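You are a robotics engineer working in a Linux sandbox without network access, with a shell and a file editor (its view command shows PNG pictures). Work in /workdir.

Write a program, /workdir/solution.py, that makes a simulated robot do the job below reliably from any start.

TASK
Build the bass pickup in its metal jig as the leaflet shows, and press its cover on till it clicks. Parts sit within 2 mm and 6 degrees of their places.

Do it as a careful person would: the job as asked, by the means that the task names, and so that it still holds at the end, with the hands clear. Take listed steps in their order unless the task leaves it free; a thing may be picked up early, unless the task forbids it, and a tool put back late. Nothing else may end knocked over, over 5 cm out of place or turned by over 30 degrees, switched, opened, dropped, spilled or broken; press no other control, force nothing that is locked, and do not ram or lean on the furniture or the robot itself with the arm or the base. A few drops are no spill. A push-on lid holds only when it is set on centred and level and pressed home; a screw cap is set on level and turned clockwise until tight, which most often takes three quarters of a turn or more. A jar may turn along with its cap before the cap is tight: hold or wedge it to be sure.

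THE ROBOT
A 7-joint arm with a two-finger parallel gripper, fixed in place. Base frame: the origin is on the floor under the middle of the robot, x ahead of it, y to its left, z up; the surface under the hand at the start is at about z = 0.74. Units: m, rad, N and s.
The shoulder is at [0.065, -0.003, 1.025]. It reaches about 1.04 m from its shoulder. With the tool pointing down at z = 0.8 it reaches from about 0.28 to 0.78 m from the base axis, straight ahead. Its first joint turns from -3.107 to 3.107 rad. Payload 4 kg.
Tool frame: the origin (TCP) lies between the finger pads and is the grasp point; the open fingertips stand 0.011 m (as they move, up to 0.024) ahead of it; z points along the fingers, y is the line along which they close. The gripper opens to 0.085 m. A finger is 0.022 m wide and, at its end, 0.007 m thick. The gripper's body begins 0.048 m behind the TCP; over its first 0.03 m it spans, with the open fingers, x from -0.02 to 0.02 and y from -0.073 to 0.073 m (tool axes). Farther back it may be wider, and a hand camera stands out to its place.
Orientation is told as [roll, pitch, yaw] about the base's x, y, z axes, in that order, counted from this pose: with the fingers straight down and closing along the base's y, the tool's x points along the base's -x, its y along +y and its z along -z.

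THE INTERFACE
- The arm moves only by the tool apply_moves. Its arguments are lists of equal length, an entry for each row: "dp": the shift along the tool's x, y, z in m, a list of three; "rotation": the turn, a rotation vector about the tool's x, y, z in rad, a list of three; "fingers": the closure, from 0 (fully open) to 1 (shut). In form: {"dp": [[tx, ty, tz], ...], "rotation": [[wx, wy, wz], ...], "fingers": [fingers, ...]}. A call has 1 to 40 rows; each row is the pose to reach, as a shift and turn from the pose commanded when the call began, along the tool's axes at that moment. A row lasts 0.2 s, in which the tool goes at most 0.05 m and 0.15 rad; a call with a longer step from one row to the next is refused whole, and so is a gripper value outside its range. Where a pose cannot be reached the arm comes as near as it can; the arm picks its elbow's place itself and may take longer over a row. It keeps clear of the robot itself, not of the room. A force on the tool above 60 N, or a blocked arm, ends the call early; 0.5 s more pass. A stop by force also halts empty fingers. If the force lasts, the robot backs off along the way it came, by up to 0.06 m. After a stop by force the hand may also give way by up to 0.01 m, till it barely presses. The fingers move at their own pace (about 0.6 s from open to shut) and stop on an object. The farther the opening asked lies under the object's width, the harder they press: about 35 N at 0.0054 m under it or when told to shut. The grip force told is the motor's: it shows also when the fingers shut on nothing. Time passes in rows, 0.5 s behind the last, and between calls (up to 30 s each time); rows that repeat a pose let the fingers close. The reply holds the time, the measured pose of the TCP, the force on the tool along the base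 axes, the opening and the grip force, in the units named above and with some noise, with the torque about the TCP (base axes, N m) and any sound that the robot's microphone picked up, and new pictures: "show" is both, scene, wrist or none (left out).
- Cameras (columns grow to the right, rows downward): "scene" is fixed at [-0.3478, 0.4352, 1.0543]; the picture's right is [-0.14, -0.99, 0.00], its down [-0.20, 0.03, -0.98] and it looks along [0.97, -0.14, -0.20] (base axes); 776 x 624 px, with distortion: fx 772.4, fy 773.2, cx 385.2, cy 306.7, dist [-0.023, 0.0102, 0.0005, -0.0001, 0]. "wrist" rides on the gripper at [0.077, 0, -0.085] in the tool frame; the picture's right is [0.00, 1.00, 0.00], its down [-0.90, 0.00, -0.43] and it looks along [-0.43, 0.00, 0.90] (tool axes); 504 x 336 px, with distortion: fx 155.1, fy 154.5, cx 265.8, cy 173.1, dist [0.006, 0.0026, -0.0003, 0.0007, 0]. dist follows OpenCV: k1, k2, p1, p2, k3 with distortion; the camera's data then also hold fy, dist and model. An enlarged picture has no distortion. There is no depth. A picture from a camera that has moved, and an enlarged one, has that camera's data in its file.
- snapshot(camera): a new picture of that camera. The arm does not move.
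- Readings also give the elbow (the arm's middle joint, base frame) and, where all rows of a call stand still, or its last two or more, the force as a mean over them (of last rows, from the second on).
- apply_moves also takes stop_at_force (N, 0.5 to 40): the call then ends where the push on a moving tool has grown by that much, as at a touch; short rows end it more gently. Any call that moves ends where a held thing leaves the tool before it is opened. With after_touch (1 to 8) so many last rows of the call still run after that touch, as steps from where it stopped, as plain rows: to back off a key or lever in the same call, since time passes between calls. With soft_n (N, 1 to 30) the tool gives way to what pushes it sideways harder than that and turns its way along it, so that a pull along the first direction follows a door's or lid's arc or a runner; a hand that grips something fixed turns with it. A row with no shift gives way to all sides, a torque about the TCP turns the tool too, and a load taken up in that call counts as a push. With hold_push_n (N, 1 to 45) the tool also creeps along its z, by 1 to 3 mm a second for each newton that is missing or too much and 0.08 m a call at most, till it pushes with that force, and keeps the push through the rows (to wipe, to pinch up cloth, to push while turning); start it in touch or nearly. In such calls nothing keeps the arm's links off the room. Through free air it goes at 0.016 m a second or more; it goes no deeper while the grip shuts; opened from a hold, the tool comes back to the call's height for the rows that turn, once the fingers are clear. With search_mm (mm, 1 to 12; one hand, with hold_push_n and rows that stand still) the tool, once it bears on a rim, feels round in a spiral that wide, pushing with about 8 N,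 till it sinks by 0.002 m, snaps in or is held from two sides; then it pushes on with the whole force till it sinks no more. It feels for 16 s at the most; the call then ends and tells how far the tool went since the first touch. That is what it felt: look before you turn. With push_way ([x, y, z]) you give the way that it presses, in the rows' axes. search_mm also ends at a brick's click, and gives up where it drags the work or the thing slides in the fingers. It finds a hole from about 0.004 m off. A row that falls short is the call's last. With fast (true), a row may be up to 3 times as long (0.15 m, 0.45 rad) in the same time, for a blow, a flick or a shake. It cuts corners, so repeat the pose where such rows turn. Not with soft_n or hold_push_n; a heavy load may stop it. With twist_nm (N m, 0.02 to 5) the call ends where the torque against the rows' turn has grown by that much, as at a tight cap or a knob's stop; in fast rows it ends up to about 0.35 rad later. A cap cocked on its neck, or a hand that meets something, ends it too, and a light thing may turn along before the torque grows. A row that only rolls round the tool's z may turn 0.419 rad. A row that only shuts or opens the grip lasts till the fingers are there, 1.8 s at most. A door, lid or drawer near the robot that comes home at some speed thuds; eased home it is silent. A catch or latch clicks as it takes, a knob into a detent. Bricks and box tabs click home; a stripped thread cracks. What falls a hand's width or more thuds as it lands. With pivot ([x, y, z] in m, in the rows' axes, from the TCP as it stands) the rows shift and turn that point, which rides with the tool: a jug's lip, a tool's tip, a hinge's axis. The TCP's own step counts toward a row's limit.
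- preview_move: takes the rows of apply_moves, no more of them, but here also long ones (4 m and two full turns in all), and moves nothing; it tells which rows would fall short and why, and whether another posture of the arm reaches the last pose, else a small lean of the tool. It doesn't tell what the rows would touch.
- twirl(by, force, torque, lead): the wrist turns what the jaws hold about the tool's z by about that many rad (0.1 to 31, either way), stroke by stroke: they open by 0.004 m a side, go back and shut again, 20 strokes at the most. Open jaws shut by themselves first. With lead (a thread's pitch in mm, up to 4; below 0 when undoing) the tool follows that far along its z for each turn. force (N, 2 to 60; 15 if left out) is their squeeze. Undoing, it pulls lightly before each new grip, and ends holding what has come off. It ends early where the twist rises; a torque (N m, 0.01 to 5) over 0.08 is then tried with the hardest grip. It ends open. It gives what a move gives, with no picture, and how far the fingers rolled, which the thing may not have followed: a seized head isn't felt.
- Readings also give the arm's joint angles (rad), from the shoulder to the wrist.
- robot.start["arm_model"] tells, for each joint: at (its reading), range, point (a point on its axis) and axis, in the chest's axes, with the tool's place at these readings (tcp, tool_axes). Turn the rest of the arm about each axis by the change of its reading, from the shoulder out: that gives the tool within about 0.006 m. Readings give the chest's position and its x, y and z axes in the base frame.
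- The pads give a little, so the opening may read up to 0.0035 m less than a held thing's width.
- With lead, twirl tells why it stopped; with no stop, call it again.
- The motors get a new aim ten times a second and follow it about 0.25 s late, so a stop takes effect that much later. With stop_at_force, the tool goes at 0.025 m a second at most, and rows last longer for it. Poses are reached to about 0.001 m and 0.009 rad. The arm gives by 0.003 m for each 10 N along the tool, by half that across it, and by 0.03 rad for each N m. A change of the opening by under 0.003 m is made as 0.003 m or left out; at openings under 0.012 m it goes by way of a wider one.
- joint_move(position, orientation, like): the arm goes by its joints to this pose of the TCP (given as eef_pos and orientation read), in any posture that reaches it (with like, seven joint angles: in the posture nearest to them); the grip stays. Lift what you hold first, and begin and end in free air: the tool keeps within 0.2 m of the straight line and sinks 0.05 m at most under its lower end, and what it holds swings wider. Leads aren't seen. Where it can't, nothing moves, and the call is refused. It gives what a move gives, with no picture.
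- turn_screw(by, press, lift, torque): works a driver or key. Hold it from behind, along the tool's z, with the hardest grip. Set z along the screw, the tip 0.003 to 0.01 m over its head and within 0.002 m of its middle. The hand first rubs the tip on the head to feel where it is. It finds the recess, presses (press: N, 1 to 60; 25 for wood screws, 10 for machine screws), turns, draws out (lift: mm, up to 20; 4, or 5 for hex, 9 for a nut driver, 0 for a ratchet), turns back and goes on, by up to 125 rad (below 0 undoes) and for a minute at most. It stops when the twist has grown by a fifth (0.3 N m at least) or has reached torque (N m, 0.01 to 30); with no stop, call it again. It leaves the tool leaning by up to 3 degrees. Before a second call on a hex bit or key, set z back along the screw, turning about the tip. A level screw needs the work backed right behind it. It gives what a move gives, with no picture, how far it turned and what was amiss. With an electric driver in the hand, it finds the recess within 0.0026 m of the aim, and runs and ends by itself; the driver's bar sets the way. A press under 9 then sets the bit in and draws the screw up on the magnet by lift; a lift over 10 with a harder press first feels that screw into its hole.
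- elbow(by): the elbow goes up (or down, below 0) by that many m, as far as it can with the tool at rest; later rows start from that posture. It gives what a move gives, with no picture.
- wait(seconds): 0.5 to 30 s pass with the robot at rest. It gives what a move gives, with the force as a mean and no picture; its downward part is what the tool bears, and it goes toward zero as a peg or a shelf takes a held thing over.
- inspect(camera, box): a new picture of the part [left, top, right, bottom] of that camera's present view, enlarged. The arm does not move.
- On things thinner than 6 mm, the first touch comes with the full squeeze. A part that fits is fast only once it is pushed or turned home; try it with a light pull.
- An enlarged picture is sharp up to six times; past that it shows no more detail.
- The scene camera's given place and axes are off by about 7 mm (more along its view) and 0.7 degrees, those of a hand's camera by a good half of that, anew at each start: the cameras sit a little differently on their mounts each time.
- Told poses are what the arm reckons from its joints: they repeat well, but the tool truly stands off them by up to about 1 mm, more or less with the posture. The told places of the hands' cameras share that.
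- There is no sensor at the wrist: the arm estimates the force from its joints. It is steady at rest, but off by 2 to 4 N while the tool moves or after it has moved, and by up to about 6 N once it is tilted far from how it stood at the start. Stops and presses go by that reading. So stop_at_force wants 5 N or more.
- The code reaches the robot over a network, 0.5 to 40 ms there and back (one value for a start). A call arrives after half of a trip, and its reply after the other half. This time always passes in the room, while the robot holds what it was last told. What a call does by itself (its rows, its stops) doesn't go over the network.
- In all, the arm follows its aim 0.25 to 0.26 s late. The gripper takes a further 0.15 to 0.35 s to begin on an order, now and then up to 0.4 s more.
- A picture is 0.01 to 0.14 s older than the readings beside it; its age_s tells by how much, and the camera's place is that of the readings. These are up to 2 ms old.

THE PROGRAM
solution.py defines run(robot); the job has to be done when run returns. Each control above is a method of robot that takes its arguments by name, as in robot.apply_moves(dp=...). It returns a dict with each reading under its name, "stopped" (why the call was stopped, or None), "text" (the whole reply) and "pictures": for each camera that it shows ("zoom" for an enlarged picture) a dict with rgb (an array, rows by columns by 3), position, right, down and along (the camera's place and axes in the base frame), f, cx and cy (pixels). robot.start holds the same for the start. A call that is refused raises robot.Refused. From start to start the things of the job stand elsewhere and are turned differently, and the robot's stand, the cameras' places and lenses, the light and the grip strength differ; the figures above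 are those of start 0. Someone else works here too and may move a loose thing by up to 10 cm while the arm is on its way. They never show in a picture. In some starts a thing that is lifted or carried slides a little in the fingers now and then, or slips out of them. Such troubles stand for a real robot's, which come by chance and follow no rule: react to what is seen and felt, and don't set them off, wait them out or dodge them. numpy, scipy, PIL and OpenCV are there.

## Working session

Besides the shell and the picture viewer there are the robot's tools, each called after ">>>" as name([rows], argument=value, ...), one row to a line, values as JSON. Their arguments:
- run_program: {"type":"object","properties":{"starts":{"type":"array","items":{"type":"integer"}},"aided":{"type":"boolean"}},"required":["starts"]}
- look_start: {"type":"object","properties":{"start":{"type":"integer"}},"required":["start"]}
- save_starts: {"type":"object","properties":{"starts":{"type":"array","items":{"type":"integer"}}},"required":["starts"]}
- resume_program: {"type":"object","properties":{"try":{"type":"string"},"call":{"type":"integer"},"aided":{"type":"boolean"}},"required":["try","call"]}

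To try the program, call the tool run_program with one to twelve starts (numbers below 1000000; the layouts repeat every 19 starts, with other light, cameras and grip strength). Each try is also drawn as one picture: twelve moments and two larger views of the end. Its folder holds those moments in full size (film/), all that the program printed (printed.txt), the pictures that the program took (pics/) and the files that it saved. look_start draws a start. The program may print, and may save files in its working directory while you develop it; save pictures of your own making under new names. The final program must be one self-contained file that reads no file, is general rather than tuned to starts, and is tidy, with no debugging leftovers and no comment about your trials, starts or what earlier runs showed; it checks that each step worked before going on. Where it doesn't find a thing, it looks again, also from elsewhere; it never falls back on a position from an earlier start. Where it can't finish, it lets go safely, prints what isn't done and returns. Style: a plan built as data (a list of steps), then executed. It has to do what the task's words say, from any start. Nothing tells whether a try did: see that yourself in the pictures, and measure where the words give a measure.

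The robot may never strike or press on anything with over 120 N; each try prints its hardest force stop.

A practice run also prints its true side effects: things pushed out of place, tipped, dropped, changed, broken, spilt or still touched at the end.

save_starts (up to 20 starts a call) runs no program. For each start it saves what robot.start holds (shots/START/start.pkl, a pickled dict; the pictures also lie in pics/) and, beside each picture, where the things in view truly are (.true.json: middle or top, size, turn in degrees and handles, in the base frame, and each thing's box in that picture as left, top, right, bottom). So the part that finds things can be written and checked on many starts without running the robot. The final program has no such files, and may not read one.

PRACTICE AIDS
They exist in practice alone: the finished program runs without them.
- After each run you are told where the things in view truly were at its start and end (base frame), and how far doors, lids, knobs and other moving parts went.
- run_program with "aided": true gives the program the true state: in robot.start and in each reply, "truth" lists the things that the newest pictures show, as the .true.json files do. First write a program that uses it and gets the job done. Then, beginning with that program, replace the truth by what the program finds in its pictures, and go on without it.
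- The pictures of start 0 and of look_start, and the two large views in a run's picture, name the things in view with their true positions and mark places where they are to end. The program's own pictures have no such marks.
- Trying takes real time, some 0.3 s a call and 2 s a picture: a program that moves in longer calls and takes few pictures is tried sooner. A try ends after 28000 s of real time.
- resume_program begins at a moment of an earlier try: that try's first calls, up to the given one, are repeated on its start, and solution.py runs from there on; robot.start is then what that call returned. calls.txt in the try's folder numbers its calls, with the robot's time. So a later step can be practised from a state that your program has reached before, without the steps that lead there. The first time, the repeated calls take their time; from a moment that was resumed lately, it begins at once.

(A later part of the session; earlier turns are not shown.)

>>> run_program(starts=[22,23,25,27,28,29,30,33,37,54], aided=true)

```text
start 22: the program ran to its end; ended at 1044 s after 477 calls; force stops 0; side effects: none; picture: runs/026_start22/film.png
truly, at the start (base frame, m): brass baseplate middle [0.458, 0.582, 0.751], turned -32.0 degrees; grey ferrite bar middle [0.591, 0.433, 0.744], turned -63.0 degrees; wound bobbin middle [0.38, 0.41, 0.746], turned 137.0 degrees; wound bobbin middle [0.315, 0.369, 0.746], turned -175.0 degrees; steel pole piece middle [0.639, 0.357, 0.751], turned -1.0 degrees; steel pole piece middle [0.255, 0.387, 0.751], turned 172.0 degrees; steel pole piece middle [0.468, 0.33, 0.751], turned -116.0 degrees; steel pole piece middle [0.457, 0.262, 0.751], turned -176.0 degrees; steel pole piece middle [0.425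, 0.3, 0.751], turned 101.0 degrees; steel pole piece middle [0.473, 0.296, 0.751], turned -147.0 degrees; steel pole piece middle [0.415, 0.344, 0.751], turned -74.0 degrees; cream bass pickup cover middle [0.703, 0.316, 0.751], turned -18.0 degrees; pole block middle [0.571, 0.253, 0.748], turned -45.0 degrees
truly, at the end (base frame, m): brass baseplate middle [0.505, 0.405, 0.769], turned 135.0 degrees; wound bobbin middle [0.512, 0.413, 0.775], turned 135.0 degrees; wound bobbin middle [0.497, 0.398, 0.775], turned 135.0 degrees; steel pole piece middle [0.492, 0.433, 0.772], turned -1.0 degrees; steel pole piece middle [0.503, 0.391, 0.772], turned -1.0 degrees; steel pole piece middle [0.49, 0.404, 0.772], turned 105.0 degrees; steel pole piece middle [0.476, 0.418, 0.772], turned -55.0 degrees; steel pole piece middle [0.519, 0.407, 0.772], turned -177.0 degrees; steel pole piece middle [0.517, 0.377, 0.772], turned 102.0 degrees; steel pole piece middle [0.533, 0.393, 0.772], turned -147.0 degrees; steel pole piece middle [0.506, 0.42, 0.772], turned -61.0 degrees; cream bass pickup cover middle [0.505, 0.405, 0.772], turned -45.0 degrees; pole block middle [0.571, 0.253, 0.748], turned -45.0 degrees
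Trying to set in the front bobbin: the bobbin left the fingers.
Trying to set in pole 2 of the rear bobbin: the pole piece left the fingers.
Trying to set in pole 4 of the front bobbin: the pole piece left the fingers.
Trying to set in pole 4 of the front bobbin: the pole piece left the fingers.
The pickup is built and its cover has clicked.

start 23: the program ran to its end; ended at 485 s after 328 calls; force stops 0; side effects: none; picture: runs/026_start23/film.png
truly, at the start (base frame, m): brass baseplate middle [0.319, 0.562, 0.751], turned -42.0 degrees; grey ferrite bar middle [0.257, 0.369, 0.744], turned -28.0 degrees; wound bobbin middle [0.366, 0.269, 0.746], turned 127.0 degrees; wound bobbin middle [0.217, 0.424, 0.746], turned 32.0 degrees; steel pole piece middle [0.58, 0.181, 0.751], turned 14.0 degrees; steel pole piece middle [0.407, 0.284, 0.751], turned 22.0 degrees; steel pole piece middle [0.437, 0.156, 0.751], turned -66.0 degrees; steel pole piece middle [0.392, 0.519, 0.751], turned 80.0 degrees; steel pole piece middle [0.627, 0.382, 0.751], turned -121.0 degrees; steel pole piece middle [0.256, 0.312, 0.751], turned -130.0 degrees; steel pole piece middle [0.399, 0.152, 0.751], turned -118.0 degrees; steel pole piece middle [0.28, 0.259, 0.751], turned -108.0 degrees; cream bass pickup cover middle [0.53, 0.457, 0.751], turned 155.0 degrees; pole block middle [0.501, 0.253, 0.748], turned -45.0 degrees
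truly, at the end (base frame, m): brass baseplate middle [0.434, 0.406, 0.769], turned 135.0 degrees; wound bobbin middle [0.441, 0.414, 0.775], turned 135.0 degrees; wound bobbin middle [0.426, 0.398, 0.775], turned 135.0 degrees; steel pole piece middle [0.406, 0.418, 0.772], turned 4.0 degrees; steel pole piece middle [0.448, 0.407, 0.772], turned 32.0 degrees; steel pole piece middle [0.446, 0.378, 0.772], turned -58.0 degrees; steel pole piece middle [0.433, 0.391, 0.772], turned 79.0 degrees; steel pole piece middle [0.462, 0.393, 0.772], turned -119.0 degrees; steel pole piece middle [0.435, 0.421, 0.772], turned -120.0 degrees; steel pole piece middle [0.421, 0.434, 0.772], turned -124.0 degrees; steel pole piece middle [0.419, 0.405, 0.772], turned -121.0 degrees; cream bass pickup cover middle [0.434, 0.406, 0.772], turned 135.0 degrees; pole block middle [0.501, 0.253, 0.748], turned -45.0 degrees
The pickup is built and its cover has clicked.

start 25: the program ran to its end; ended at 603 s after 356 calls; force stops 0; side effects: none; picture: runs/026_start25/film.png
truly, at the start (base frame, m): brass baseplate middle [0.222, 0.434, 0.751], turned -132.0 degrees; grey ferrite bar middle [0.306, 0.419, 0.744], turned 44.0 degrees; wound bobbin middle [0.357, 0.291, 0.746], turned -12.0 degrees; wound bobbin middle [0.248, 0.27, 0.746], turned -146.0 degrees; steel pole piece middle [0.261, 0.21, 0.751], turned -20.0 degrees; steel pole piece middle [0.47, 0.036, 0.751], turned -44.0 degrees; steel pole piece middle [0.315, 0.36, 0.751], turned 19.0 degrees; steel pole piece middle [0.447, 0.221, 0.751], turned -63.0 degrees; steel pole piece middle [0.622, 0.21, 0.751], turned -128.0 degrees; steel pole piece middle [0.155, 0.369, 0.751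], turned 141.0 degrees; steel pole piece middle [0.305, 0.217, 0.751], turned 59.0 degrees; steel pole piece middle [0.342, 0.385, 0.751], turned 156.0 degrees; cream bass pickup cover middle [0.385, 0.122, 0.751], turned -58.0 degrees; pole block middle [0.501, 0.183, 0.748], turned -45.0 degrees; bass pickup leaflet middle [0.558, 0.518, 0.873], turned -57.0 degrees; hand brush middle [0.05, 0.523, 0.889], turned -43.0 degrees
truly, at the end (base frame, m): brass baseplate middle [0.433, 0.335, 0.769], turned -45.0 degrees; wound bobbin middle [0.441, 0.343, 0.775], turned -45.0 degrees; wound bobbin middle [0.426, 0.328, 0.775], turned -45.0 degrees; steel pole piece middle [0.446, 0.307, 0.772], turned -12.0 degrees; steel pole piece middle [0.421, 0.363, 0.772], turned -63.0 degrees; steel pole piece middle [0.462, 0.323, 0.772], turned 36.0 degrees; steel pole piece middle [0.433, 0.321, 0.772], turned -62.0 degrees; steel pole piece middle [0.448, 0.337, 0.772], turned -119.0 degrees; steel pole piece middle [0.406, 0.348, 0.772], turned -87.0 degrees; steel pole piece middle [0.435, 0.35, 0.772], turned 56.0 degrees; steel pole piece middle [0.419, 0.334, 0.772], turned 159.0 degrees; cream bass pickup cover middle [0.433, 0.335, 0.772], turned -45.0 degrees; pole block middle [0.501, 0.183, 0.748], turned -45.0 degrees; bass pickup leaflet middle [0.558, 0.518, 0.873], turned -57.0 degrees
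The pickup is built and its cover has clicked.

start 27: the program ran to its end; ended at 611 s after 350 calls; force stops 0; side effects: none; picture: runs/026_start27/film.png
truly, at the start (base frame, m): brass baseplate middle [0.294, 0.336, 0.751], turned 50.0 degrees; grey ferrite bar middle [0.557, 0.418, 0.744], turned 169.0 degrees; wound bobbin middle [0.249, 0.52, 0.746], turned 25.0 degrees; wound bobbin middle [0.311, 0.57, 0.746], turned -41.0 degrees; steel pole piece middle [0.122, 0.454, 0.751], turned 45.0 degrees; steel pole piece middle [0.489, 0.323, 0.751], turned 166.0 degrees; steel pole piece middle [0.415, 0.303, 0.751], turned -18.0 degrees; steel pole piece middle [0.603, 0.389, 0.751], turned 157.0 degrees; steel pole piece middle [0.306, 0.427, 0.751], turned -118.0 degrees; steel pole piece middle [0.326, 0.471, 0.751], turned -1.0 degrees; steel pole piece middle [0.658, 0.206, 0.751], turned 71.0 degrees; steel pole piece middle [0.379, 0.53, 0.751], turned 122.0 degrees; cream bass pickup cover middle [0.354, 0.228, 0.751], turned 140.0 degrees; hand brush middle [0.05, 0.594, 0.889], turned -43.0 degrees
truly, at the end (base frame, m): brass baseplate middle [0.433, 0.405, 0.769], turned 135.0 degrees; wound bobbin middle [0.426, 0.397, 0.775], turned 135.0 degrees; wound bobbin middle [0.441, 0.413, 0.775], turned 135.0 degrees; steel pole piece middle [0.405, 0.417, 0.772], turned 177.0 degrees; steel pole piece middle [0.461, 0.393, 0.772], turned 175.0 degrees; steel pole piece middle [0.434, 0.42, 0.772], turned -31.0 degrees; steel pole piece middle [0.42, 0.433, 0.772], turned 144.0 degrees; steel pole piece middle [0.446, 0.377, 0.772], turned -125.0 degrees; steel pole piece middle [0.432, 0.391, 0.772], turned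 1.0 degrees; steel pole piece middle [0.448, 0.406, 0.772], turned 72.0 degrees; steel pole piece middle [0.419, 0.404, 0.772], turned 85.0 degrees; cream bass pickup cover middle [0.433, 0.405, 0.772], turned 135.0 degrees; pole block middle [0.501, 0.253, 0.748], turned -45.0 degrees
The pickup is built and its cover has clicked.

start 28: the program ran to its end; ended at 652 s after 430 calls; force stops 0; side effects: none; picture: runs/026_start28/film.png
truly, at the start (base frame, m): brass baseplate middle [0.268, 0.448, 0.751], turned -62.0 degrees; grey ferrite bar middle [0.155, 0.467, 0.744], turned -78.0 degrees; wound bobbin middle [0.467, 0.568, 0.746], turned 23.0 degrees; wound bobbin middle [0.349, 0.292, 0.746], turned 144.0 degrees; steel pole piece middle [0.397, 0.417, 0.751], turned 146.0 degrees; steel pole piece middle [0.312, 0.62, 0.751], turned -28.0 degrees; steel pole piece middle [0.527, 0.259, 0.751], turned -73.0 degrees; steel pole piece middle [0.502, 0.52, 0.751], turned -34.0 degrees; steel pole piece middle [0.613, 0.451, 0.751], turned 86.0 degrees; steel pole piece middle [0.479, 0.46, 0.751], turned 96.0 degrees; steel pole piece middle [0.419, 0.605, 0.751], turned -84.0 degrees; steel pole piece middle [0.441, 0.557, 0.751], turned -53.0 degrees; cream bass pickup cover middle [0.623, 0.32, 0.751], turned -23.0 degrees; pole block middle [0.465, 0.359, 0.748], turned -45.0 degrees
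truly, at the end (base frame, m): brass baseplate middle [0.398, 0.512, 0.769], turned -45.0 degrees; wound bobbin middle [0.39, 0.505, 0.775], turned 135.0 degrees; wound bobbin middle [0.405, 0.52, 0.775], turned 135.0 degrees; steel pole piece middle [0.383, 0.511, 0.772], turned -149.0 degrees; steel pole piece middle [0.399, 0.527, 0.772], turned -26.0 degrees; steel pole piece middle [0.385, 0.54, 0.772], turned -77.0 degrees; steel pole piece middle [0.397, 0.498, 0.772], turned -27.0 degrees; steel pole piece middle [0.37, 0.525, 0.772], turned 76.0 degrees; steel pole piece middle [0.41, 0.485, 0.772], turned 94.0 degrees; steel pole piece middle [0.412, 0.513, 0.772], turned -86.0 degrees; steel pole piece middle [0.426, 0.5, 0.772], turned -1.0 degrees; cream bass pickup cover middle [0.398, 0.512, 0.772], turned -45.0 degrees; pole block middle [0.465, 0.359, 0.748], turned -45.0 degrees
Trying to press the cover till it clicks: the cover has not clicked.
Trying to press the cover till it clicks: the cover has not clicked.
The pickup is built and its cover has clicked.

start 29: the program ran to its end; ended at 606 s after 365 calls; force stops 0; side effects: none; picture: runs/026_start29/film.png
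truly, at the start (base frame, m): brass baseplate middle [0.462, 0.63, 0.751], turned 144.0 degrees; grey ferrite bar middle [0.36, 0.722, 0.744], turned 178.0 degrees; wound bobbin middle [0.315, 0.636, 0.746], turned 74.0 degrees; wound bobbin middle [0.195, 0.593, 0.746], turned -131.0 degrees; steel pole piece middle [0.414, 0.412, 0.751], turned 31.0 degrees; steel pole piece middle [0.586, 0.467, 0.751], turned 40.0 degrees; steel pole piece middle [0.519, 0.566, 0.751], turned -94.0 degrees; steel pole piece middle [0.291, 0.363, 0.751], turned 56.0 degrees; steel pole piece middle [0.522, 0.335, 0.751], turned -87.0 degrees; steel pole piece middle [0.252, 0.68, 0.751], turned 84.0 degrees; steel pole piece middle [0.241, 0.449, 0.751], turned -81.0 degrees; steel pole piece middle [0.4, 0.353, 0.751], turned -63.0 degrees; cream bass pickup cover middle [0.341, 0.454, 0.751], turned -94.0 degrees; pole block middle [0.501, 0.395, 0.748], turned -45.0 degrees
truly, at the end (base frame, m): brass baseplate middle [0.433, 0.547, 0.769], turned 135.0 degrees; wound bobbin middle [0.441, 0.555, 0.775], turned 135.0 degrees; wound bobbin middle [0.426, 0.539, 0.775], turned -45.0 degrees; steel pole piece middle [0.421, 0.575, 0.772], turned 32.0 degrees; steel pole piece middle [0.462, 0.535, 0.772], turned 33.0 degrees; steel pole piece middle [0.419, 0.546, 0.772], turned -152.0 degrees; steel pole piece middle [0.448, 0.548, 0.772], turned 63.0 degrees; steel pole piece middle [0.435, 0.562, 0.772], turned -95.0 degrees; steel pole piece middle [0.406, 0.559, 0.772], turned -87.0 degrees; steel pole piece middle [0.446, 0.519, 0.772], turned -89.0 degrees; steel pole piece middle [0.433, 0.533, 0.772], turned -89.0 degrees; cream bass pickup cover middle [0.433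, 0.547, 0.772], turned -45.0 degrees; pole block middle [0.501, 0.395, 0.748], turned -45.0 degrees; bass pickup leaflet middle [0.587, 0.727, 0.873], turned -44.0 degrees
The pickup is built and its cover has clicked.

start 30: the program ran to its end; ended at 503 s after 333 calls; force stops 0; side effects: none; picture: runs/026_start30/film.png
truly, at the start (base frame, m): brass baseplate middle [0.246, 0.644, 0.751], turned 153.0 degrees; grey ferrite bar middle [0.268, 0.37, 0.744], turned 148.0 degrees; wound bobbin middle [0.378, 0.508, 0.746], turned 144.0 degrees; wound bobbin middle [0.146, 0.456, 0.746], turned -81.0 degrees; steel pole piece middle [0.326, 0.608, 0.751], turned 151.0 degrees; steel pole piece middle [0.16, 0.342, 0.751], turned 118.0 degrees; steel pole piece middle [0.285, 0.167, 0.751], turned 64.0 degrees; steel pole piece middle [0.471, 0.251, 0.751], turned -148.0 degrees; steel pole piece middle [0.292, 0.313, 0.751], turned 68.0 degrees; steel pole piece middle [0.437, 0.433, 0.751], turned -121.0 degrees; steel pole piece middle [0.246, 0.304, 0.751], turned -167.0 degrees; steel pole piece middle [0.396, 0.391, 0.751], turned -86.0 degrees; cream bass pickup cover middle [0.48, 0.398, 0.751], turned 50.0 degrees; pole block middle [0.394, 0.289, 0.748], turned -45.0 degrees
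truly, at the end (base frame, m): brass baseplate middle [0.327, 0.441, 0.769], turned -45.0 degrees; wound bobbin middle [0.335, 0.45, 0.775], turned 135.0 degrees; wound bobbin middle [0.319, 0.434, 0.775], turned -45.0 degrees; steel pole piece middle [0.34, 0.414, 0.772], turned 146.0 degrees; steel pole piece middle [0.342, 0.443, 0.772], turned 120.0 degrees; steel pole piece middle [0.328, 0.456, 0.772], turned 58.0 degrees; steel pole piece middle [0.326, 0.427, 0.772], turned -153.0 degrees; steel pole piece middle [0.355, 0.43, 0.772], turned 55.0 degrees; steel pole piece middle [0.313, 0.44, 0.772], turned -115.0 degrees; steel pole piece middle [0.315, 0.47, 0.772], turned -158.0 degrees; steel pole piece middle [0.299, 0.454, 0.772], turned -92.0 degrees; cream bass pickup cover middle [0.327, 0.441, 0.772], turned 135.0 degrees; pole block middle [0.394, 0.289, 0.748], turned -45.0 degrees
Trying to set in the rear bobbin: the rear bobbin does not go in.
The pickup is built and its cover has clicked.

start 33: the program ran to its end; ended at 545 s after 356 calls; force stops 0; side effects: none; picture: runs/026_start33/film.png
truly, at the start (base frame, m): brass baseplate middle [0.266, 0.312, 0.751], turned 73.0 degrees; grey ferrite bar middle [0.456, 0.53, 0.744], turned -142.0 degrees; wound bobbin middle [0.259, 0.638, 0.746], turned 36.0 degrees; wound bobbin middle [0.202, 0.558, 0.746], turned 92.0 degrees; steel pole piece middle [0.342, 0.202, 0.751], turned -80.0 degrees; steel pole piece middle [0.225, 0.383, 0.751], turned -113.0 degrees; steel pole piece middle [0.616, 0.28, 0.751], turned 173.0 degrees; steel pole piece middle [0.626, 0.326, 0.751], turned -64.0 degrees; steel pole piece middle [0.202, 0.477, 0.751], turned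 -53.0 degrees; steel pole piece middle [0.357, 0.349, 0.751], turned 83.0 degrees; steel pole piece middle [0.529, 0.455, 0.751], turned 123.0 degrees; steel pole piece middle [0.324, 0.413, 0.751], turned 26.0 degrees; cream bass pickup cover middle [0.522, 0.213, 0.751], turned 145.0 degrees; pole block middle [0.43, 0.324, 0.748], turned -45.0 degrees
truly, at the end (base frame, m): brass baseplate middle [0.363, 0.476, 0.769], turned 135.0 degrees; wound bobbin middle [0.371, 0.484, 0.775], turned 135.0 degrees; wound bobbin middle [0.355, 0.469, 0.775], turned 135.0 degrees; steel pole piece middle [0.351, 0.504, 0.772], turned -80.0 degrees; steel pole piece middle [0.375, 0.449, 0.772], turned -114.0 degrees; steel pole piece middle [0.334, 0.489, 0.772], turned 179.0 degrees; steel pole piece middle [0.377, 0.477, 0.772], turned -58.0 degrees; steel pole piece middle [0.361, 0.462, 0.772], turned -38.0 degrees; steel pole piece middle [0.364, 0.491, 0.772], turned 90.0 degrees; steel pole piece middle [0.391, 0.464, 0.772], turned 121.0 degrees; steel pole piece middle [0.348, 0.475, 0.772], turned -32.0 degrees; cream bass pickup cover middle [0.363, 0.476, 0.772], turned 135.0 degrees; pole block middle [0.43, 0.324, 0.748], turned -45.0 degrees
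Trying to set in the rear bobbin: the fingers did not close on the bobbin.
The pickup is built and its cover has clicked.

start 37: the program ran to its end; ended at 762 s after 432 calls; force stops 0; side effects: none; picture: runs/026_start37/film.png
truly, at the start (base frame, m): brass baseplate middle [0.538, 0.592, 0.751], turned 142.0 degrees; grey ferrite bar middle [0.333, 0.387, 0.744], turned -47.0 degrees; wound bobbin middle [0.25, 0.447, 0.746], turned -26.0 degrees; wound bobbin middle [0.318, 0.598, 0.746], turned -59.0 degrees; steel pole piece middle [0.696, 0.27, 0.751], turned 41.0 degrees; steel pole piece middle [0.653, 0.432, 0.751], turned 22.0 degrees; steel pole piece middle [0.595, 0.525, 0.751], turned 114.0 degrees; steel pole piece middle [0.663, 0.372, 0.751], turned -76.0 degrees; steel pole piece middle [0.355, 0.409, 0.751], turned -130.0 degrees; steel pole piece middle [0.424, 0.358, 0.751], turned 18.0 degrees; steel pole piece middle [0.458, 0.567, 0.751], turned 73.0 degrees; steel pole piece middle [0.412, 0.29, 0.751], turned 121.0 degrees; cream bass pickup cover middle [0.49, 0.212, 0.751], turned 159.0 degrees; pole block middle [0.571, 0.324, 0.748], turned -45.0 degrees
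truly, at the end (base frame, m): brass baseplate middle [0.504, 0.476, 0.769], turned -46.0 degrees; wound bobbin middle [0.512, 0.484, 0.775], turned 135.0 degrees; wound bobbin middle [0.497, 0.469, 0.775], turned 134.0 degrees; steel pole piece middle [0.505, 0.491, 0.772], turned 59.0 degrees; steel pole piece middle [0.503, 0.462, 0.772], turned 6.0 degrees; steel pole piece middle [0.49, 0.475, 0.772], turned 174.0 degrees; steel pole piece middle [0.516, 0.448, 0.772], turned -12.0 degrees; steel pole piece middle [0.477, 0.489, 0.772], turned -154.0 degrees; steel pole piece middle [0.492, 0.504, 0.772], turned 37.0 degrees; steel pole piece middle [0.518, 0.477, 0.772], turned 77.0 degrees; steel pole piece middle [0.532, 0.464, 0.772], turned 119.0 degrees; cream bass pickup cover middle [0.504, 0.476, 0.772], turned 135.0 degrees; pole block middle [0.571, 0.324, 0.748], turned -45.0 degrees
Trying to set in pole 1 of the front bobbin: the pole piece left the fingers.
Trying to press the cover till it clicks: the cover has not clicked.
The pickup is built and its cover has clicked.

start 54: the program ran to its end; ended at 594 s after 366 calls; force stops 0; side effects: none; picture: runs/026_start54/film.png
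truly, at the start (base frame, m): brass baseplate middle [0.338, 0.609, 0.751], turned 15.0 degrees; grey ferrite bar middle [0.271, 0.471, 0.744], turned 26.0 degrees; wound bobbin middle [0.206, 0.586, 0.746], turned -150.0 degrees; wound bobbin middle [0.362, 0.329, 0.746], turned -121.0 degrees; steel pole piece middle [0.559, 0.593, 0.751], turned 7.0 degrees; steel pole piece middle [0.218, 0.536, 0.751], turned 170.0 degrees; steel pole piece middle [0.678, 0.331, 0.751], turned 6.0 degrees; steel pole piece middle [0.464, 0.409, 0.751], turned 25.0 degrees; steel pole piece middle [0.645, 0.358, 0.751], turned 57.0 degrees; steel pole piece middle [0.556, 0.545, 0.751], turned -143.0 degrees; steel pole piece middle [0.649, 0.5, 0.751], turned 65.0 degrees; steel pole piece middle [0.383, 0.422, 0.751], turned -62.0 degrees; cream bass pickup cover middle [0.604, 0.465, 0.751], turned -36.0 degrees; hand brush middle [0.085, 0.7, 0.889], turned -43.0 degrees
truly, at the end (base frame, m): brass baseplate middle [0.469, 0.512, 0.769], turned -45.0 degrees; wound bobbin middle [0.461, 0.504, 0.775], turned -45.0 degrees; wound bobbin middle [0.477, 0.52, 0.775], turned -45.0 degrees; steel pole piece middle [0.454, 0.511, 0.772], turned 29.0 degrees; steel pole piece middle [0.468, 0.497, 0.772], turned -22.0 degrees; steel pole piece middle [0.47, 0.527, 0.772], turned -3.0 degrees; steel pole piece middle [0.497, 0.5, 0.772], turned 35.0 degrees; steel pole piece middle [0.483, 0.513, 0.772], turned 61.0 degrees; steel pole piece middle [0.481, 0.484, 0.772], turned -102.0 degrees; steel pole piece middle [0.441, 0.524, 0.772], turned 58.0 degrees; steel pole piece middle [0.456, 0.54, 0.772], turned -59.0 degrees; cream bass pickup cover middle [0.469, 0.512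, 0.772], turned -45.0 degrees; pole block middle [0.536, 0.359, 0.748], turned -45.0 degrees; bass pickup leaflet middle [0.666, 0.675, 0.873], turned -47.0 degrees
The pickup is built and its cover has clicked.
```

```bash
cd /workdir && ls dev/src && wc -l dev/src/* && cat dev/build.sh && cat dev/lg.sh && cat dev/src/g_job.py
```

```text
a_geometry.py
b_picture.py
c_arm.py
d_calib.py
e_scene.py
f_grasp.py
g_job.py
  315 dev/src/a_geometry.py
  186 dev/src/b_picture.py
  145 dev/src/c_arm.py
   41 dev/src/d_calib.py
  339 dev/src/e_scene.py
  124 dev/src/f_grasp.py
  549 dev/src/g_job.py
 1699 total
#!/bin/bash
cd /workdir
if [ "$1" = final ]; then cat dev/src/[a-z]_*.py | grep -v '#DBG' | python3 -c "
import sys,re; sys.stdout.write(re.sub(r'\n{4,}', '\n\n\n', sys.stdin.read()))" > solution.py
else cat dev/src/[a-z]_*.py dev/dbg.py $1 > solution.py; fi
python3 -c "import solution"
#!/bin/bash
# key events of a run
grep "CHAOS\|retrieve\|PRINT T\|PRINT N\|cand.*True\|aside\|Error\|real time\|look.*None${2:+\\|$2}" /workdir/runs/$1/dbg.txt | sed -E 's/Trying to set in//; s/(\.[0-9])[0-9]/\1/g; s/  +/ /g; s/\[ /[/g' | cut -c1-${W:-120}


# ---------------------------------------------------------------- the job

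RELEASE = 4 * MM
SEATED_WITHIN = 1.4 * MM


@dataclass
class Seat:
    """Where a part goes: its place on the part that guides it, and from how high above that it is guided."""
    name: str
    shape: Shape
    guide: str
    place: tuple
    lead_in: float
    surround: float = 0.012     # how much of the guide its pictures must take in around it

    def on(self, guide_pose):
        return guide_pose @ frame(np.array(self.place) * MM)


class Builder:
    """Keeps track of what is where, and carries out the steps of the plan."""

    def __init__(self, robot):
        self.arm = Arm(robot)
        self.mat = self.room = None
        self.built = {}             # the jig and the parts in it, by name
        self.loose = []             # the things on the mat
        self.seat = None            # the seat that is being filled
        self.held = None            # the grasp of the part in the hand
        self.dropped = None         # a part that has just left the fingers, as it was then
        self.astray = []            # parts that are to be looked for, each where it may have come to rest
        self.failed = []            # tool poses from which a part could not be seen or taken
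        self.searches = 0

    @property
    def jig(self):
        return self.built["the jig"]

    def standing(self, but=None):
        return [thing for thing in [*self.built.values(), *self.loose] if thing is not but]

    def in_hand(self):
        return Thing(self.held.shape, self.arm.pose @ self.held.grip)

    # ------------------------------------------------------------ moving

    def mind_grip(self):
        if self.held and (self.arm.opening < self.held.width - 4 * MM or "left the tool" in str(self.arm.stopped)):
            self.dropped, self.held = self.in_hand(), None
            self.astray.append(self.dropped)
            raise Trouble(f"the {self.dropped.shape.name} left the fingers")

    def go(self, *stations, **options):
        """A move through free air."""
        for route in (stations, stations[-1:]):
            self.arm.move(*route, **options)
            self.mind_grip()
            miss = norm(self.arm.pose[:3, 3] - stations[-1][:3, 3])
            if self.arm.stopped or miss > 0.015:
                break
            if miss < 4 * MM:
                return
        raise Trouble(f"the arm fell short of its aim ({self.arm.stopped or 'it was not stopped'})")

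    def lower_to(self, tool):
        """Goes slowly, and no farther than a light touch. Gives how far above its aim the tool has stayed."""
        self.arm.move(tool, stride=0.004, stop_at_force=10)
        self.mind_grip()
        return self.arm.pose[2, 3] - tool[2, 3]

    def touch(self, place, doubt=2 * MM):
        """Presses lightly on a level face with the shut fingertips. Gives how much higher than expected it is."""
        tool = fingertips_on(place)
        self.arm.set_opening(0)
        self.lower_to(rise(-doubt) @ tool)
        self.arm.move(rise(-3 * MM) @ self.arm.pose, stride=0.002, in_touch=True)
        excess = self.arm.pose[2, 3] - tool[2, 3]
        dbg('touch', round(excess / MM, 2), self.arm.force)  #DBG
        self.go(rise(excess + 0.012) @ tool, stride=0.006)
        return excess

    def body(self):
        """Points on the hand and on what it holds, in the tool's frame."""
        if not self.held:
            return hand_points(self.arm.asked)
        return np.vstack([hand_points(self.held.width), carry(self.held.grip, self.held.shape.skin)])

    def lifted(self, tool):
        """The tool pose, raised till the hand and its load are over all that stands on the mat."""
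        return rise(max(0.0, self.mat.z + CARRY_HEIGHT - carry(tool, self.body())[:, 2].min())) @ tool

    def lift(self):
        self.go(self.lifted(self.arm.aim), stride=0.01)

    def leeway(self, tools):
        body = self.body()
        return min(self.room.leeway(tool, body) if reachable(tool) else -1.0 for tool in tools)

    def travel(self, goal, opening=None):
        """Goes to a tool pose, or above it, by the shortest of a few routes that keeps clear of the room.

        Given an opening, the fingers narrow to it as they leave, or widen to it once they are there."""
        opening = self.arm.asked if opening is None else opening
        self.arm.asked = min(self.arm.asked, opening)
        start, end = self.lifted(self.arm.aim), self.lifted(goal)
        hub = self.mat.at(0, 0.12)[:2, 3]
        ways = [[], [frame((*(hub - tool[:2, 3]), 0)) @ tool for tool in (start, end)],
                [within_reach(at_height(tool, self.mat.z + OVER_EVERYTHING)) for tool in (start, end)]]
        ways[2:2] = [ways[1][:1], ways[1][1:]]
        enough = min(0.02, self.leeway([start, end]) - 0.004)
        rated = [min(enough, self.leeway(path([start, *way, end], 0.02))) for way in ways]
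        dbg('travel', np.round(rated, 3))  #DBG
        if max(rated) < min(0.0, enough):
            raise Trouble("there is no clear way for the hand")
        first = [start] if start[2, 3] > self.arm.aim[2, 3] + MM else []
        self.go(*first, *ways[int(np.argmax(rated))], end)
        self.arm.keep_elbow_up()
        if opening > self.arm.asked:
            self.arm.set_opening(opening)

    # ------------------------------------------------------------ looking over the mat

    def station(self, x, y, yaw):
        return within_reach(self.mat.at(x, y, OVER_EVERYTHING) @ spin(yaw * DEG) @ FINGERS_DOWN)

    def tiles(self, rows):
        """Enlarged pictures of the mat, from left to right along some rows."""
        cross = np.array([[-0.19, 0, 0], [0.19, 0, 0], [0, -0.12, 0], [0, 0.12, 0]])
        return [self.arm.look(carry(self.mat.at(0.62 * side * self.mat.half_width, y), cross))
                for y in rows for side in (0, -1, 1)]

    def survey(self):
        """Finds the mat, the jig and the parts, calibrates the camera, and learns where the hand may go."""
        height = TABLE_ABOUT + OVER_EVERYTHING
        self.go(at_height(self.arm.aim, height))
        overviews = [self.arm.look()]
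        for _ in range(2):
            x, y, _ = Mat(overviews, TABLE_ABOUT).middle
            self.go(within_reach(frame((x, y, height), (0, 0, np.arctan2(y, x) - np.pi)) @ frame((0.06, 0, 0)) @ FINGERS_DOWN))
            overviews.append(self.arm.look())
        self.mat, tiles = Mat(overviews, TABLE_ABOUT), []
        side = self.mat.half_width
        for x, y, yaw, rows in ((0, 0, -90, [0.07]), (0.07 - side, 0.19, 0, []),
                                (0, 0.25, -90, [0.19, 0.33]), (side - 0.125, 0.19, -180, [])):
            self.go(self.station(x, y, yaw))
            overviews.append(self.arm.look())
            tiles += self.tiles(rows)
        self.mat = Mat(overviews, TABLE_ABOUT)
        self.built["the jig"] = find_jig(tiles[3:] + tiles[:3], self.mat)
        self.room = Room(self.mat, overviews, [self.jig])
        views = self.views_of_jig() + [tile for tile in tiles if in_view(tile, self.jig) > 0.6]
        plate = self.jig.pose @ rise(JIG_TOP * MM)
        self.travel(fingertips_on(plate), 0)
        excess = self.touch(plate, doubt=0.015)
        if abs(excess) > 0.015:
            raise Trouble("the jig is not where it was seen")
        self.jig.pose = rise(excess) @ self.jig.pose
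        calibrate(self.arm, self.jig, views)
        self.mat = Mat(overviews, self.jig.pose[2, 3])
        for tile in tiles:
            self.notice(tile)
        self.room = Room(self.mat, overviews, self.standing())
        dbg('survey', sv(self.jig.pose), [t.shape.name[:3] for t in self.loose], keep=self)  #DBG

    def views_of_jig(self):
        pictures = []
        for yaw, lean_x, lean_y in ((-180, 0, 0), (-180, 0, 20), (-180, 20, 0), (-90, 20, 0),
                                    (-90, 0, 0), (0, 20, 0), (0, 0, -20), (0, 0, 0)):
            lean = frame((0, 0, 0.02), (lean_x * DEG, lean_y * DEG, 0))
            tool = within_reach(self.jig.pose @ lean @ spin(yaw * DEG) @ frame((0.025, 0, 0.09)) @ FINGERS_DOWN)
            if self.leeway([tool]) > 0.01:
                self.travel(tool)
                pictures.append(self.arm.look(self.jig.corners(0.01)))
        return pictures

    def views_around(self, thing):
        """Pictures of a thing's place and its surroundings from three sides."""
        x, y, _ = carry(inv(self.mat.pose), thing.middle)
        side = self.mat.half_width - 0.12
        vantages = [self.mat.at(np.clip(x, -side, side), np.clip(y, 0, 0.25), 0.155),
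                    self.mat.at(0.5 * x, np.clip(y, 0.08, 0.18), 0.2)]
        square = corners([(-1, -1, 0), (1, 1, 0)]) * (0.08 + thing.shape.kind.size[0] / 2)
        area, pictures = carry(self.mat.at(x, y, 0.015), square), []
        for above, yaw in itertools.product(vantages, (0, -90, -180, -45, -135, 45, -225)):
            tool = within_reach(above @ spin(yaw * DEG) @ frame((0.02, 0, 0)) @ FINGERS_DOWN)
            if len(pictures) < 3 and self.leeway([tool]) > 0.01:
                self.travel(tool, FULL_OPENING)
                pictures.append(self.arm.look(area))
                _LOG['log'][-1].update(tag='around', things=[(t.shape.name, t.shape is not t.shape.kind, t.pose) for t in self.standing()])  #DBG
        if len(pictures) < 2:
            raise Trouble(f"the camera does not get round the {thing.shape.name}")
        return pictures

    def notice(self, picture, known=()):
        """Brings the list of loose things up to date with a picture. Gives those that it shows."""
        seen = []
        for thing in detect(picture, self.mat, [*self.built.values(), *known]):
            old = twin(thing, self.loose)
            seen.append(old and old.shape is not thing.shape and confirm(picture, self.mat, old.shape, old.pose) or thing)
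        things = seen + [old for old in self.loose if not gone(picture, self.mat, old) and not twin(old, seen)]
        self.loose = [thing for thing in things if not piece_of(thing, things)]
        return [thing for thing in seen if thing in self.loose]

    def search(self):
        """Looks the mat over again, from other places each time."""
        self.searches += 1
        shift = (0.06, -0.09, 0.0)[self.searches % 3]
        for y, rows in ((0.03, [0.07]), (0.22, [0.19, 0.33])):
            self.travel(self.station(shift, y, -90), FULL_OPENING)
            for tile in self.tiles(rows):
                self.notice(tile)

    # ------------------------------------------------------------ picking up and putting aside

    def grasp_for(self, thing, without=None, ceiling=np.inf):
        others = [other for other in self.standing(but=thing) if other is not without]
        if thing.shape is BOBBIN and any(other.shape is POLE and thing.gap([other.pose[:3, 3]]) < MM for other in others):
            return None
        return best_grasp(thing, others, self.room, heading(self.jig.pose), self.failed, self.serves, ceiling)

    def push_for(self, thing):
        """A push that brings a thing to where it can be taken, or None. Poles would topple or roll."""
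        others = self.standing(but=thing)
        for push in pushes(thing, others, self.room) if thing.shape.kind is not POLE else ():
            moved = Thing(thing.shape, push.shift @ thing.pose)
            if (self.mat.margin(moved.middle) > 0.05 and not any(np.allclose(push.tool, tool, atol=0.01) for tool in self.failed)
                    and best_grasp(moved, others, self.room, heading(self.jig.pose), [], self.serves, 15)):
                return push
        return None

    def serves(self, grasp):
        return grasp.shape is not self.seat.shape or self.release_height(grasp) is not None

    def choose(self, kind):
        """What to go for next: a grasp of a part of this kind, or else of one that hems it in, or else a push."""
        parts = [thing for thing in self.loose if thing.shape.kind is kind]
        for ceiling in (3, 8, np.inf):
            grasps = list(filter(None, (self.grasp_for(part, ceiling=ceiling) for part in parts)))
            if grasps:
                return min(grasps, key=lambda grasp: grasp.cost)
        in_the_way = (other for part in parts for other in self.loose if other is not part and other.shape.holds
                      and part.gap(skins([other])) < 0.03 and self.grasp_for(part, without=other))
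        return next(filter(None, itertools.chain(map(self.grasp_for, in_the_way), map(self.push_for, parts))), None)

    def fetch(self, kind):
        """Picks up what is chosen, after a fresh look at it and at what stands around it."""
        searched = False
        for _ in range(8):
            choice = self.choose(kind)
            if not choice:
                if searched:
                    break
                searched = True
                self.search()
                continue
            self.failed.append(choice.tool)
            self.travel(choice.tool, choice.opening)
            picture = self.arm.look(choice.thing.corners(0.04))
            thing = twin(choice.thing, self.notice(picture))
            dbg('look', choice.thing.shape.name, sv(choice.thing.pose), thing and sv(inv(choice.thing.pose) @ thing.pose)[:2])  #DBG
            if not thing:
                self.loose = [other for other in self.loose if other is not choice.thing]
                if gone(picture, self.mat, choice.thing):
                    continue
                return self.astray.append(choice.thing)
            self.failed.pop()
            if grasp := self.grasp_for(thing):
                return self.pick(grasp)
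            if push := self.push_for(thing):
                self.slide(push)
        self.astray = [Thing(kind, thing.pose) for thing in self.standing() if thing.shape in (JIG, BLOCK, COVER)]
        raise Trouble(f"no {kind.name} is where the hand can take it")

    def retrieve(self, lost):
        """Looks where a part went astray. If it has come to rest on something, it is picked up at once."""
        pictures = self.views_around(lost)
        self.loose = [thing for thing in self.loose if thing.shape is BLOCK or not any(gone(p, self.mat, thing) for p in pictures)]
        part = find_perched(pictures, self.mat, lost.shape.kind, self.standing())
        dbg('retrieve', lost.shape.name, sv(lost.pose), part and sv(part.pose))  #DBG
        for picture in pictures:
            self.notice(picture, [part] if part else [])
        if part and sum(apart(tool, part.pose) < 0.015 for tool in self.failed) < 3:
            grasp = self.grasp_for(part)
            if grasp:
                self.astray.append(part)
                self.pick(grasp)
                self.astray.clear()

    def pick(self, grasp):
        dbg('pick', sv(grasp.grip), 'cost', round(grasp.cost, 1), 'open', round(grasp.opening / MM), 'slant', round(slant(grasp.tool) / DEG))  #DBG
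        self.failed.append(grasp.tool)
        self.travel(grasp.tool, grasp.opening)
        self.go(grasp.thing.above(0.026) @ grasp.tool, stride=0.012)
        if self.lower_to(grasp.tool) > 2 * MM:
            raise Trouble(f"the fingers met something over the {grasp.thing.shape.name}")
        grasp.grip = frame(to_vector(inv(self.arm.pose) @ grasp.tool)[:3] * [1, 0, 1]) @ grasp.grip
        self.arm.set_opening(0)
        dbg('shut', round(self.arm.opening / MM, 1), self.arm.force, sv(inv(grasp.tool) @ self.arm.pose))  #DBG
        if abs(self.arm.opening - grasp.width) > 3.5 * MM:
            self.arm.set_opening(grasp.opening)
            raise Trouble(f"the fingers did not close on the {grasp.thing.shape.name}")
        self.failed.pop()
        self.held = grasp
        self.loose = [thing for thing in self.loose if thing is not grasp.thing]
        self.lift()

    def slide(self, push):
        dbg('push', sv(inv(push.thing.pose) @ push.tool), sv(push.shift)[:2])  #DBG
        self.failed.append(push.tool)
        self.travel(push.tool, push.opening)
        if self.lower_to(push.tool) > 2 * MM:
            raise Trouble(f"the fingers met something beside the {push.thing.shape.name}")
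        self.arm.move(push.shift @ push.tool, stride=0.004, stop_at_force=10)
        push.thing.pose = frame((*(self.arm.pose - push.tool)[:2, 3], 0)) @ push.thing.pose
        self.go(frame(-4 * MM * push.shift[:3, 3] / norm(push.shift[:3, 3])) @ self.arm.pose, stride=0.004)
        self.lift()

    def measure_grip(self, picture):
        """Finds how the part now sits in the fingers."""
        pose, quality = fit_held(picture, self.in_hand())
        dbg('held', sv(inv(self.in_hand().pose) @ pose), round(quality, 2))  #DBG
        if quality < 0.3:
            raise Trouble(f"the {self.held.shape.name} cannot be made out in the fingers")
        self.held.grip = inv(picture.tool) @ pose

    def free_spot(self):
        """The nearest pose on the mat where the held part can be put down and, if possible, be taken in a good way."""
        around, shape, free = skins(self.standing()), self.held.shape, []
        spots = [self.mat.at(x, y) @ spin(yaw * DEG) for x in np.arange(-0.26, 0.27, 0.02)
                 for y in np.arange(0.05, 0.3, 0.02) for yaw in range(0, 360, 45)]
        for spot in sorted(spots, key=lambda spot: apart(spot, self.arm.pose) + 0.02 * self.turn_to(spot)):
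            part, tool = Thing(shape, spot), spot @ inv(self.held.grip)
            if (reachable(tool, ROLL_LIMIT - 0.4) and part.gap(around) > 0.02
                    and hand_gap(hand_boxes(self.held.width + 8 * MM), tool, around) > 8 * MM
                    and self.leeway([tool, self.lifted(tool)]) > 0.015):
                if (self.grasp_for(part, ceiling=3 if shape is shape.kind else NOT_RIGHTING)
                        and self.leeway(between(self.lifted(self.arm.aim), self.lifted(tool), 0.02)) > 0):
                    return spot
                free.append(spot)
        if not free:
            raise Trouble("there is no free spot on the mat")
        return free[0]

    def turn_to(self, spot):
        return abs(posture(spot @ inv(self.held.grip))[5] - posture(self.arm.aim)[5])

    def put_aside(self):
        """Puts the held part down on the mat, with the hand leaning against it as when it was taken."""
        if not self.held:
            return
        spot = self.free_spot()
        self.travel(spot @ inv(self.held.grip))
        self.go(rise(0.03) @ spot @ inv(self.held.grip), stride=0.012)
        short = self.lower_to(rise(-MM) @ spot @ inv(self.held.grip))
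        dbg('aside', sv(spot), round(short / MM, 1), self.arm.force)  #DBG
        self.loose.append(Thing(self.held.shape, spot))
        self.release(8 * MM)
        self.lift()

    def release(self, spare):
        width, self.held = self.held.width, None
        self.arm.set_opening(width + spare)

    # ------------------------------------------------------------ setting parts in

    def register(self, picture, seat, part):
        """Finds the guiding part in a picture, and gives the seat's pose on it."""
        guide = self.built[seat.guide]
        blockers = [part] + [thing for thing in self.built.values() if thing is not guide]
        landmarks = guide.shape.edges
        if guide.shape is BASEPLATE:
            landmarks = np.vstack([landmarks, carry_edges(inv(guide.pose) @ self.jig.pose, JIG.edges)])
        guess = best_guess(picture, landmarks, shifted(guide.pose, 2.5 * MM, 0.5 * MM), 0.3 * MM, blockers)
        pose, quality = fit([picture], guide.shape.edges, guess, slack(0.7, 0.7, 0.1, 0, 0, 0.4), FINE, blockers)
        dbg('guide', sv(inv(guide.pose) @ pose), round(quality, 2))  #DBG
        return seat.on(pose if quality > 0.3 else guide.pose)

    def release_height(self, grasp):
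        """How near its seat the fingers can bring a part in this grasp; None if that is not well within its guide."""
        tool = self.seat.on(self.built[self.seat.guide].pose) @ inv(grasp.grip)
        boxes = np.vstack([hand_boxes(grasp.width), hand_boxes(grasp.width + RELEASE)])
        around = skins(self.built.values())
        if grasp.square and slant(tool) < 14 * DEG and self.leeway([tool, rise(0.03) @ tool]) > 0:
            for height in np.arange(0, (self.seat.lead_in - 1.9) * MM, 0.5 * MM):
                if hand_gap(boxes, rise(height) @ tool, around) > 0.35 * MM:
                    return height
        return None

    def line_up(self, seat):
        """Brings the held part to just above its guide, as the pictures show both. Gives the seat's pose."""
        goal = seat.on(self.built[seat.guide].pose)
        self.travel(goal @ inv(self.held.grip))
        for look in range(4):
            mouth = Thing(seat.shape, rise(seat.lead_in * MM - seat.shape.size[2] / 2) @ goal)
            picture = self.arm.look(np.vstack([self.in_hand().corners(0.004), mouth.corners(seat.surround)]))
            self.measure_grip(picture)
            goal = self.register(picture, seat, self.in_hand())
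            dbg('off', sv(inv(goal) @ self.in_hand().pose))  #DBG
            if look and apart(goal, self.in_hand().pose) < 1.2 * MM:
                break
            self.go(rise((seat.lead_in + 2.5) * MM) @ goal @ inv(self.held.grip), stride=0.008)
        return goal

    def insert(self, seat):
        goal = self.line_up(seat)
        height, tool = self.release_height(self.held), goal @ inv(self.held.grip)
        if height is None:
            raise Trouble(f"{seat.name} has shifted too far in the fingers")
        for level in sorted({max(height, (seat.lead_in - 3.5) * MM), height}, reverse=True):
            short = self.lower_to(rise(level) @ tool)
            dbg('lower', round(level / MM, 1), 'short', round(short / MM, 1), sv(inv(goal) @ self.in_hand().pose)[:2], self.arm.force, self.arm.stopped)  #DBG
            if short > 1.3 * MM:
                self.arm.feel_for_hole()
                self.mind_grip()
                dbg('felt', sv(inv(goal) @ self.in_hand().pose), self.arm.force, self.arm.stopped)  #DBG
                break
        if self.arm.pose[2, 3] - tool[2, 3] > height + 1.3 * MM or apart(self.arm.pose, tool) > 4 * MM:
            raise Trouble(f"{seat.name} does not go in")
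        self.dropped = Thing(seat.shape, goal)
        self.release(RELEASE)
        self.go(rise(seat.shape.size[2] + 0.004) @ self.arm.aim, stride=0.008)

    def check_seated(self, seat):
        """Gives the part as it sits, if the picture and a touch agree that it is in its seat."""
        part = Thing(seat.shape, seat.on(self.built[seat.guide].pose))
        self.dropped, self.astray = None, [part]
        picture = self.arm.look(part.corners(seat.surround))
        goal = self.register(picture, seat, part)
        if seat.shape is POLE:
            pose, quality = pole_fit(picture, goal, slack(0.3, 0.3, 1, 0, 0, 0), [self.built[seat.guide]])
            pose = frame(pose[:3, 3] - goal[:3, 3]) @ goal
        else:
            pose, quality = fit([picture], seat.shape.edges, goal, slack(1, 1, 2, 3, 2, 2), COARSE[1:])
        off = to_vector(inv(goal) @ pose)
        dbg('seated', sv(inv(goal) @ pose), round(quality, 2))  #DBG
        looks_right = quality > 0.3 and norm(off[:2]) < 1.8 * MM and abs(off[2]) < 2.2 * MM and norm(off[3:]) < 2.2 * DEG
        if not looks_right and seat.shape is not POLE:
            raise Trouble(f"{seat.name} is not seen in its seat")
        if seat.shape not in (BASEPLATE, COVER) and abs(self.touch(goal @ rise(seat.shape.size[2]))) > SEATED_WITHIN:
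            raise Trouble(f"{seat.name} is not felt in its seat")
        self.astray.clear()
        return Thing(seat.shape, part.pose @ frame((*off[:2], 0), (0, 0, off[5])))

    def get_good_grip(self, seat):
        """Gets a part for the seat into the hand, by way of the mat if the first grasp does not serve."""
        for _ in range(8):
            if self.held and self.held.shape is seat.shape and self.serves(self.held):
                return
            self.put_aside()
            if self.astray:
                self.retrieve(self.astray.pop())
            else:
                self.fetch(seat.shape)
        raise Trouble(f"the hand gets no good grip on {seat.name}")

    def set_in(self, seat):
        self.seat, goal = seat, seat.on(self.built[seat.guide].pose)
        if not (self.dropped and apart(self.dropped.pose, goal) < 4 * MM):
            self.dropped = None
            self.get_good_grip(seat)
            self.insert(seat)
        self.built[seat.name] = self.check_seated(seat)

    def press_home(self, seat):
        """Presses on the middle of the cover, harder and harder, till it clicks."""
        if seat.name not in self.built:
            self.set_in(seat)
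        tool = fingertips_on(self.built[seat.name].top)
        self.arm.set_opening(0)
        self.lower_to(rise(3 * MM) @ tool)
        self.arm.heard.clear()
        idle, give = self.arm.force, np.zeros(3)
        for depth in np.arange(0, 0.04, 2 * MM):
            push = self.arm.force - idle
            if self.arm.heard or self.arm.stopped or push[2] > 38:
                break
            give[:2] += 0.3 * MM * push[:2] * (norm(push[:2]) > 1.5)    # so that the cover is not dragged sideways
            self.arm.move(frame(give - [0, 0, depth]) @ tool, stride=MM, in_touch=True)
            dbg('press', round(depth / MM), sv(inv(tool) @ self.arm.pose)[:3], self.arm.force - idle, self.arm.heard)  #DBG
        self.arm.move(rise(MM) @ self.arm.pose, stride=0.004, in_touch=True)
        self.go(rise(0.02) @ tool, stride=0.008)
        if not any("snap" in sound or "click" in sound for sound in self.arm.heard):
            self.astray = [self.built.pop(seat.name)]
            raise Trouble("the cover has not clicked")

    def withdraw(self):
        self.travel(self.station(0, 0.1, -90), FULL_OPENING)

    def recover(self):
        """Gets the hand back into free air after a trouble."""
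        if self.room:
            self.lift()

    def let_go(self):
        """Leaves the work with an empty hand."""
        if self.room:
            self.put_aside()
            self.withdraw()


# ---------------------------------------------------------------- the plan

@dataclass
class Step:
    says: str
    action: object
    arguments: tuple = ()
    tries: int = 8


def make_plan():
    """The leaflet's steps. Each bobbin's poles go in from right to left, so that none hides the next hole."""
    seats = [Seat("the baseplate", BASEPLATE, "the jig", (0, 0, JIG_TOP + 0.6), 4.5),
             Seat("the ferrite bar", BAR, "the baseplate", (0, 0, 2), 4, surround=0.024),
             Seat("the rear bobbin", BOBBIN, "the baseplate", (0, ROW, 10), 12),
             Seat("the front bobbin", BOBBIN, "the baseplate", (0, -ROW, 10), 12)]
    seats += [Seat(f"pole {number} of {bobbin.name}", POLE, bobbin.name, (x, 0, -7.5), 19.5)
              for bobbin in seats[2:] for number, x in enumerate(reversed(COLUMNS), 1)]
    cover = Seat("the cover", COVER, "the jig", (0, 0, JIG_TOP + 4.6), 20)
    return ([Step("find the jig and the parts", Builder.survey, tries=3)]
            + [Step(f"set in {seat.name}", Builder.set_in, (seat,)) for seat in seats + [cover]]
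            + [Step("press the cover till it clicks", Builder.press_home, (cover,)),
               Step("take the hand away", Builder.withdraw)])


def carry_out(step, builder, troubles):
    for attempt in range(step.tries):
        try:
            if attempt:
                builder.recover()
            step.action(builder, *step.arguments)
            return True
        except troubles as trouble:
            print(f"Trying to {step.says}: {trouble}.")
    return False


def run(robot):
    builder, plan, troubles = Builder(robot), make_plan(), (Trouble, robot.Refused)
    for index, step in enumerate(plan):
        dbg('=====', step.says)  #DBG
        if not carry_out(step, builder, troubles):
            carry_out(Step("let go safely", Builder.let_go, tries=3), builder, troubles)
            print("Not done: " + "; ".join(left.says for left in plan[index:]) + ".")
            return
    print("The pickup is built and its cover has clicked.")
```

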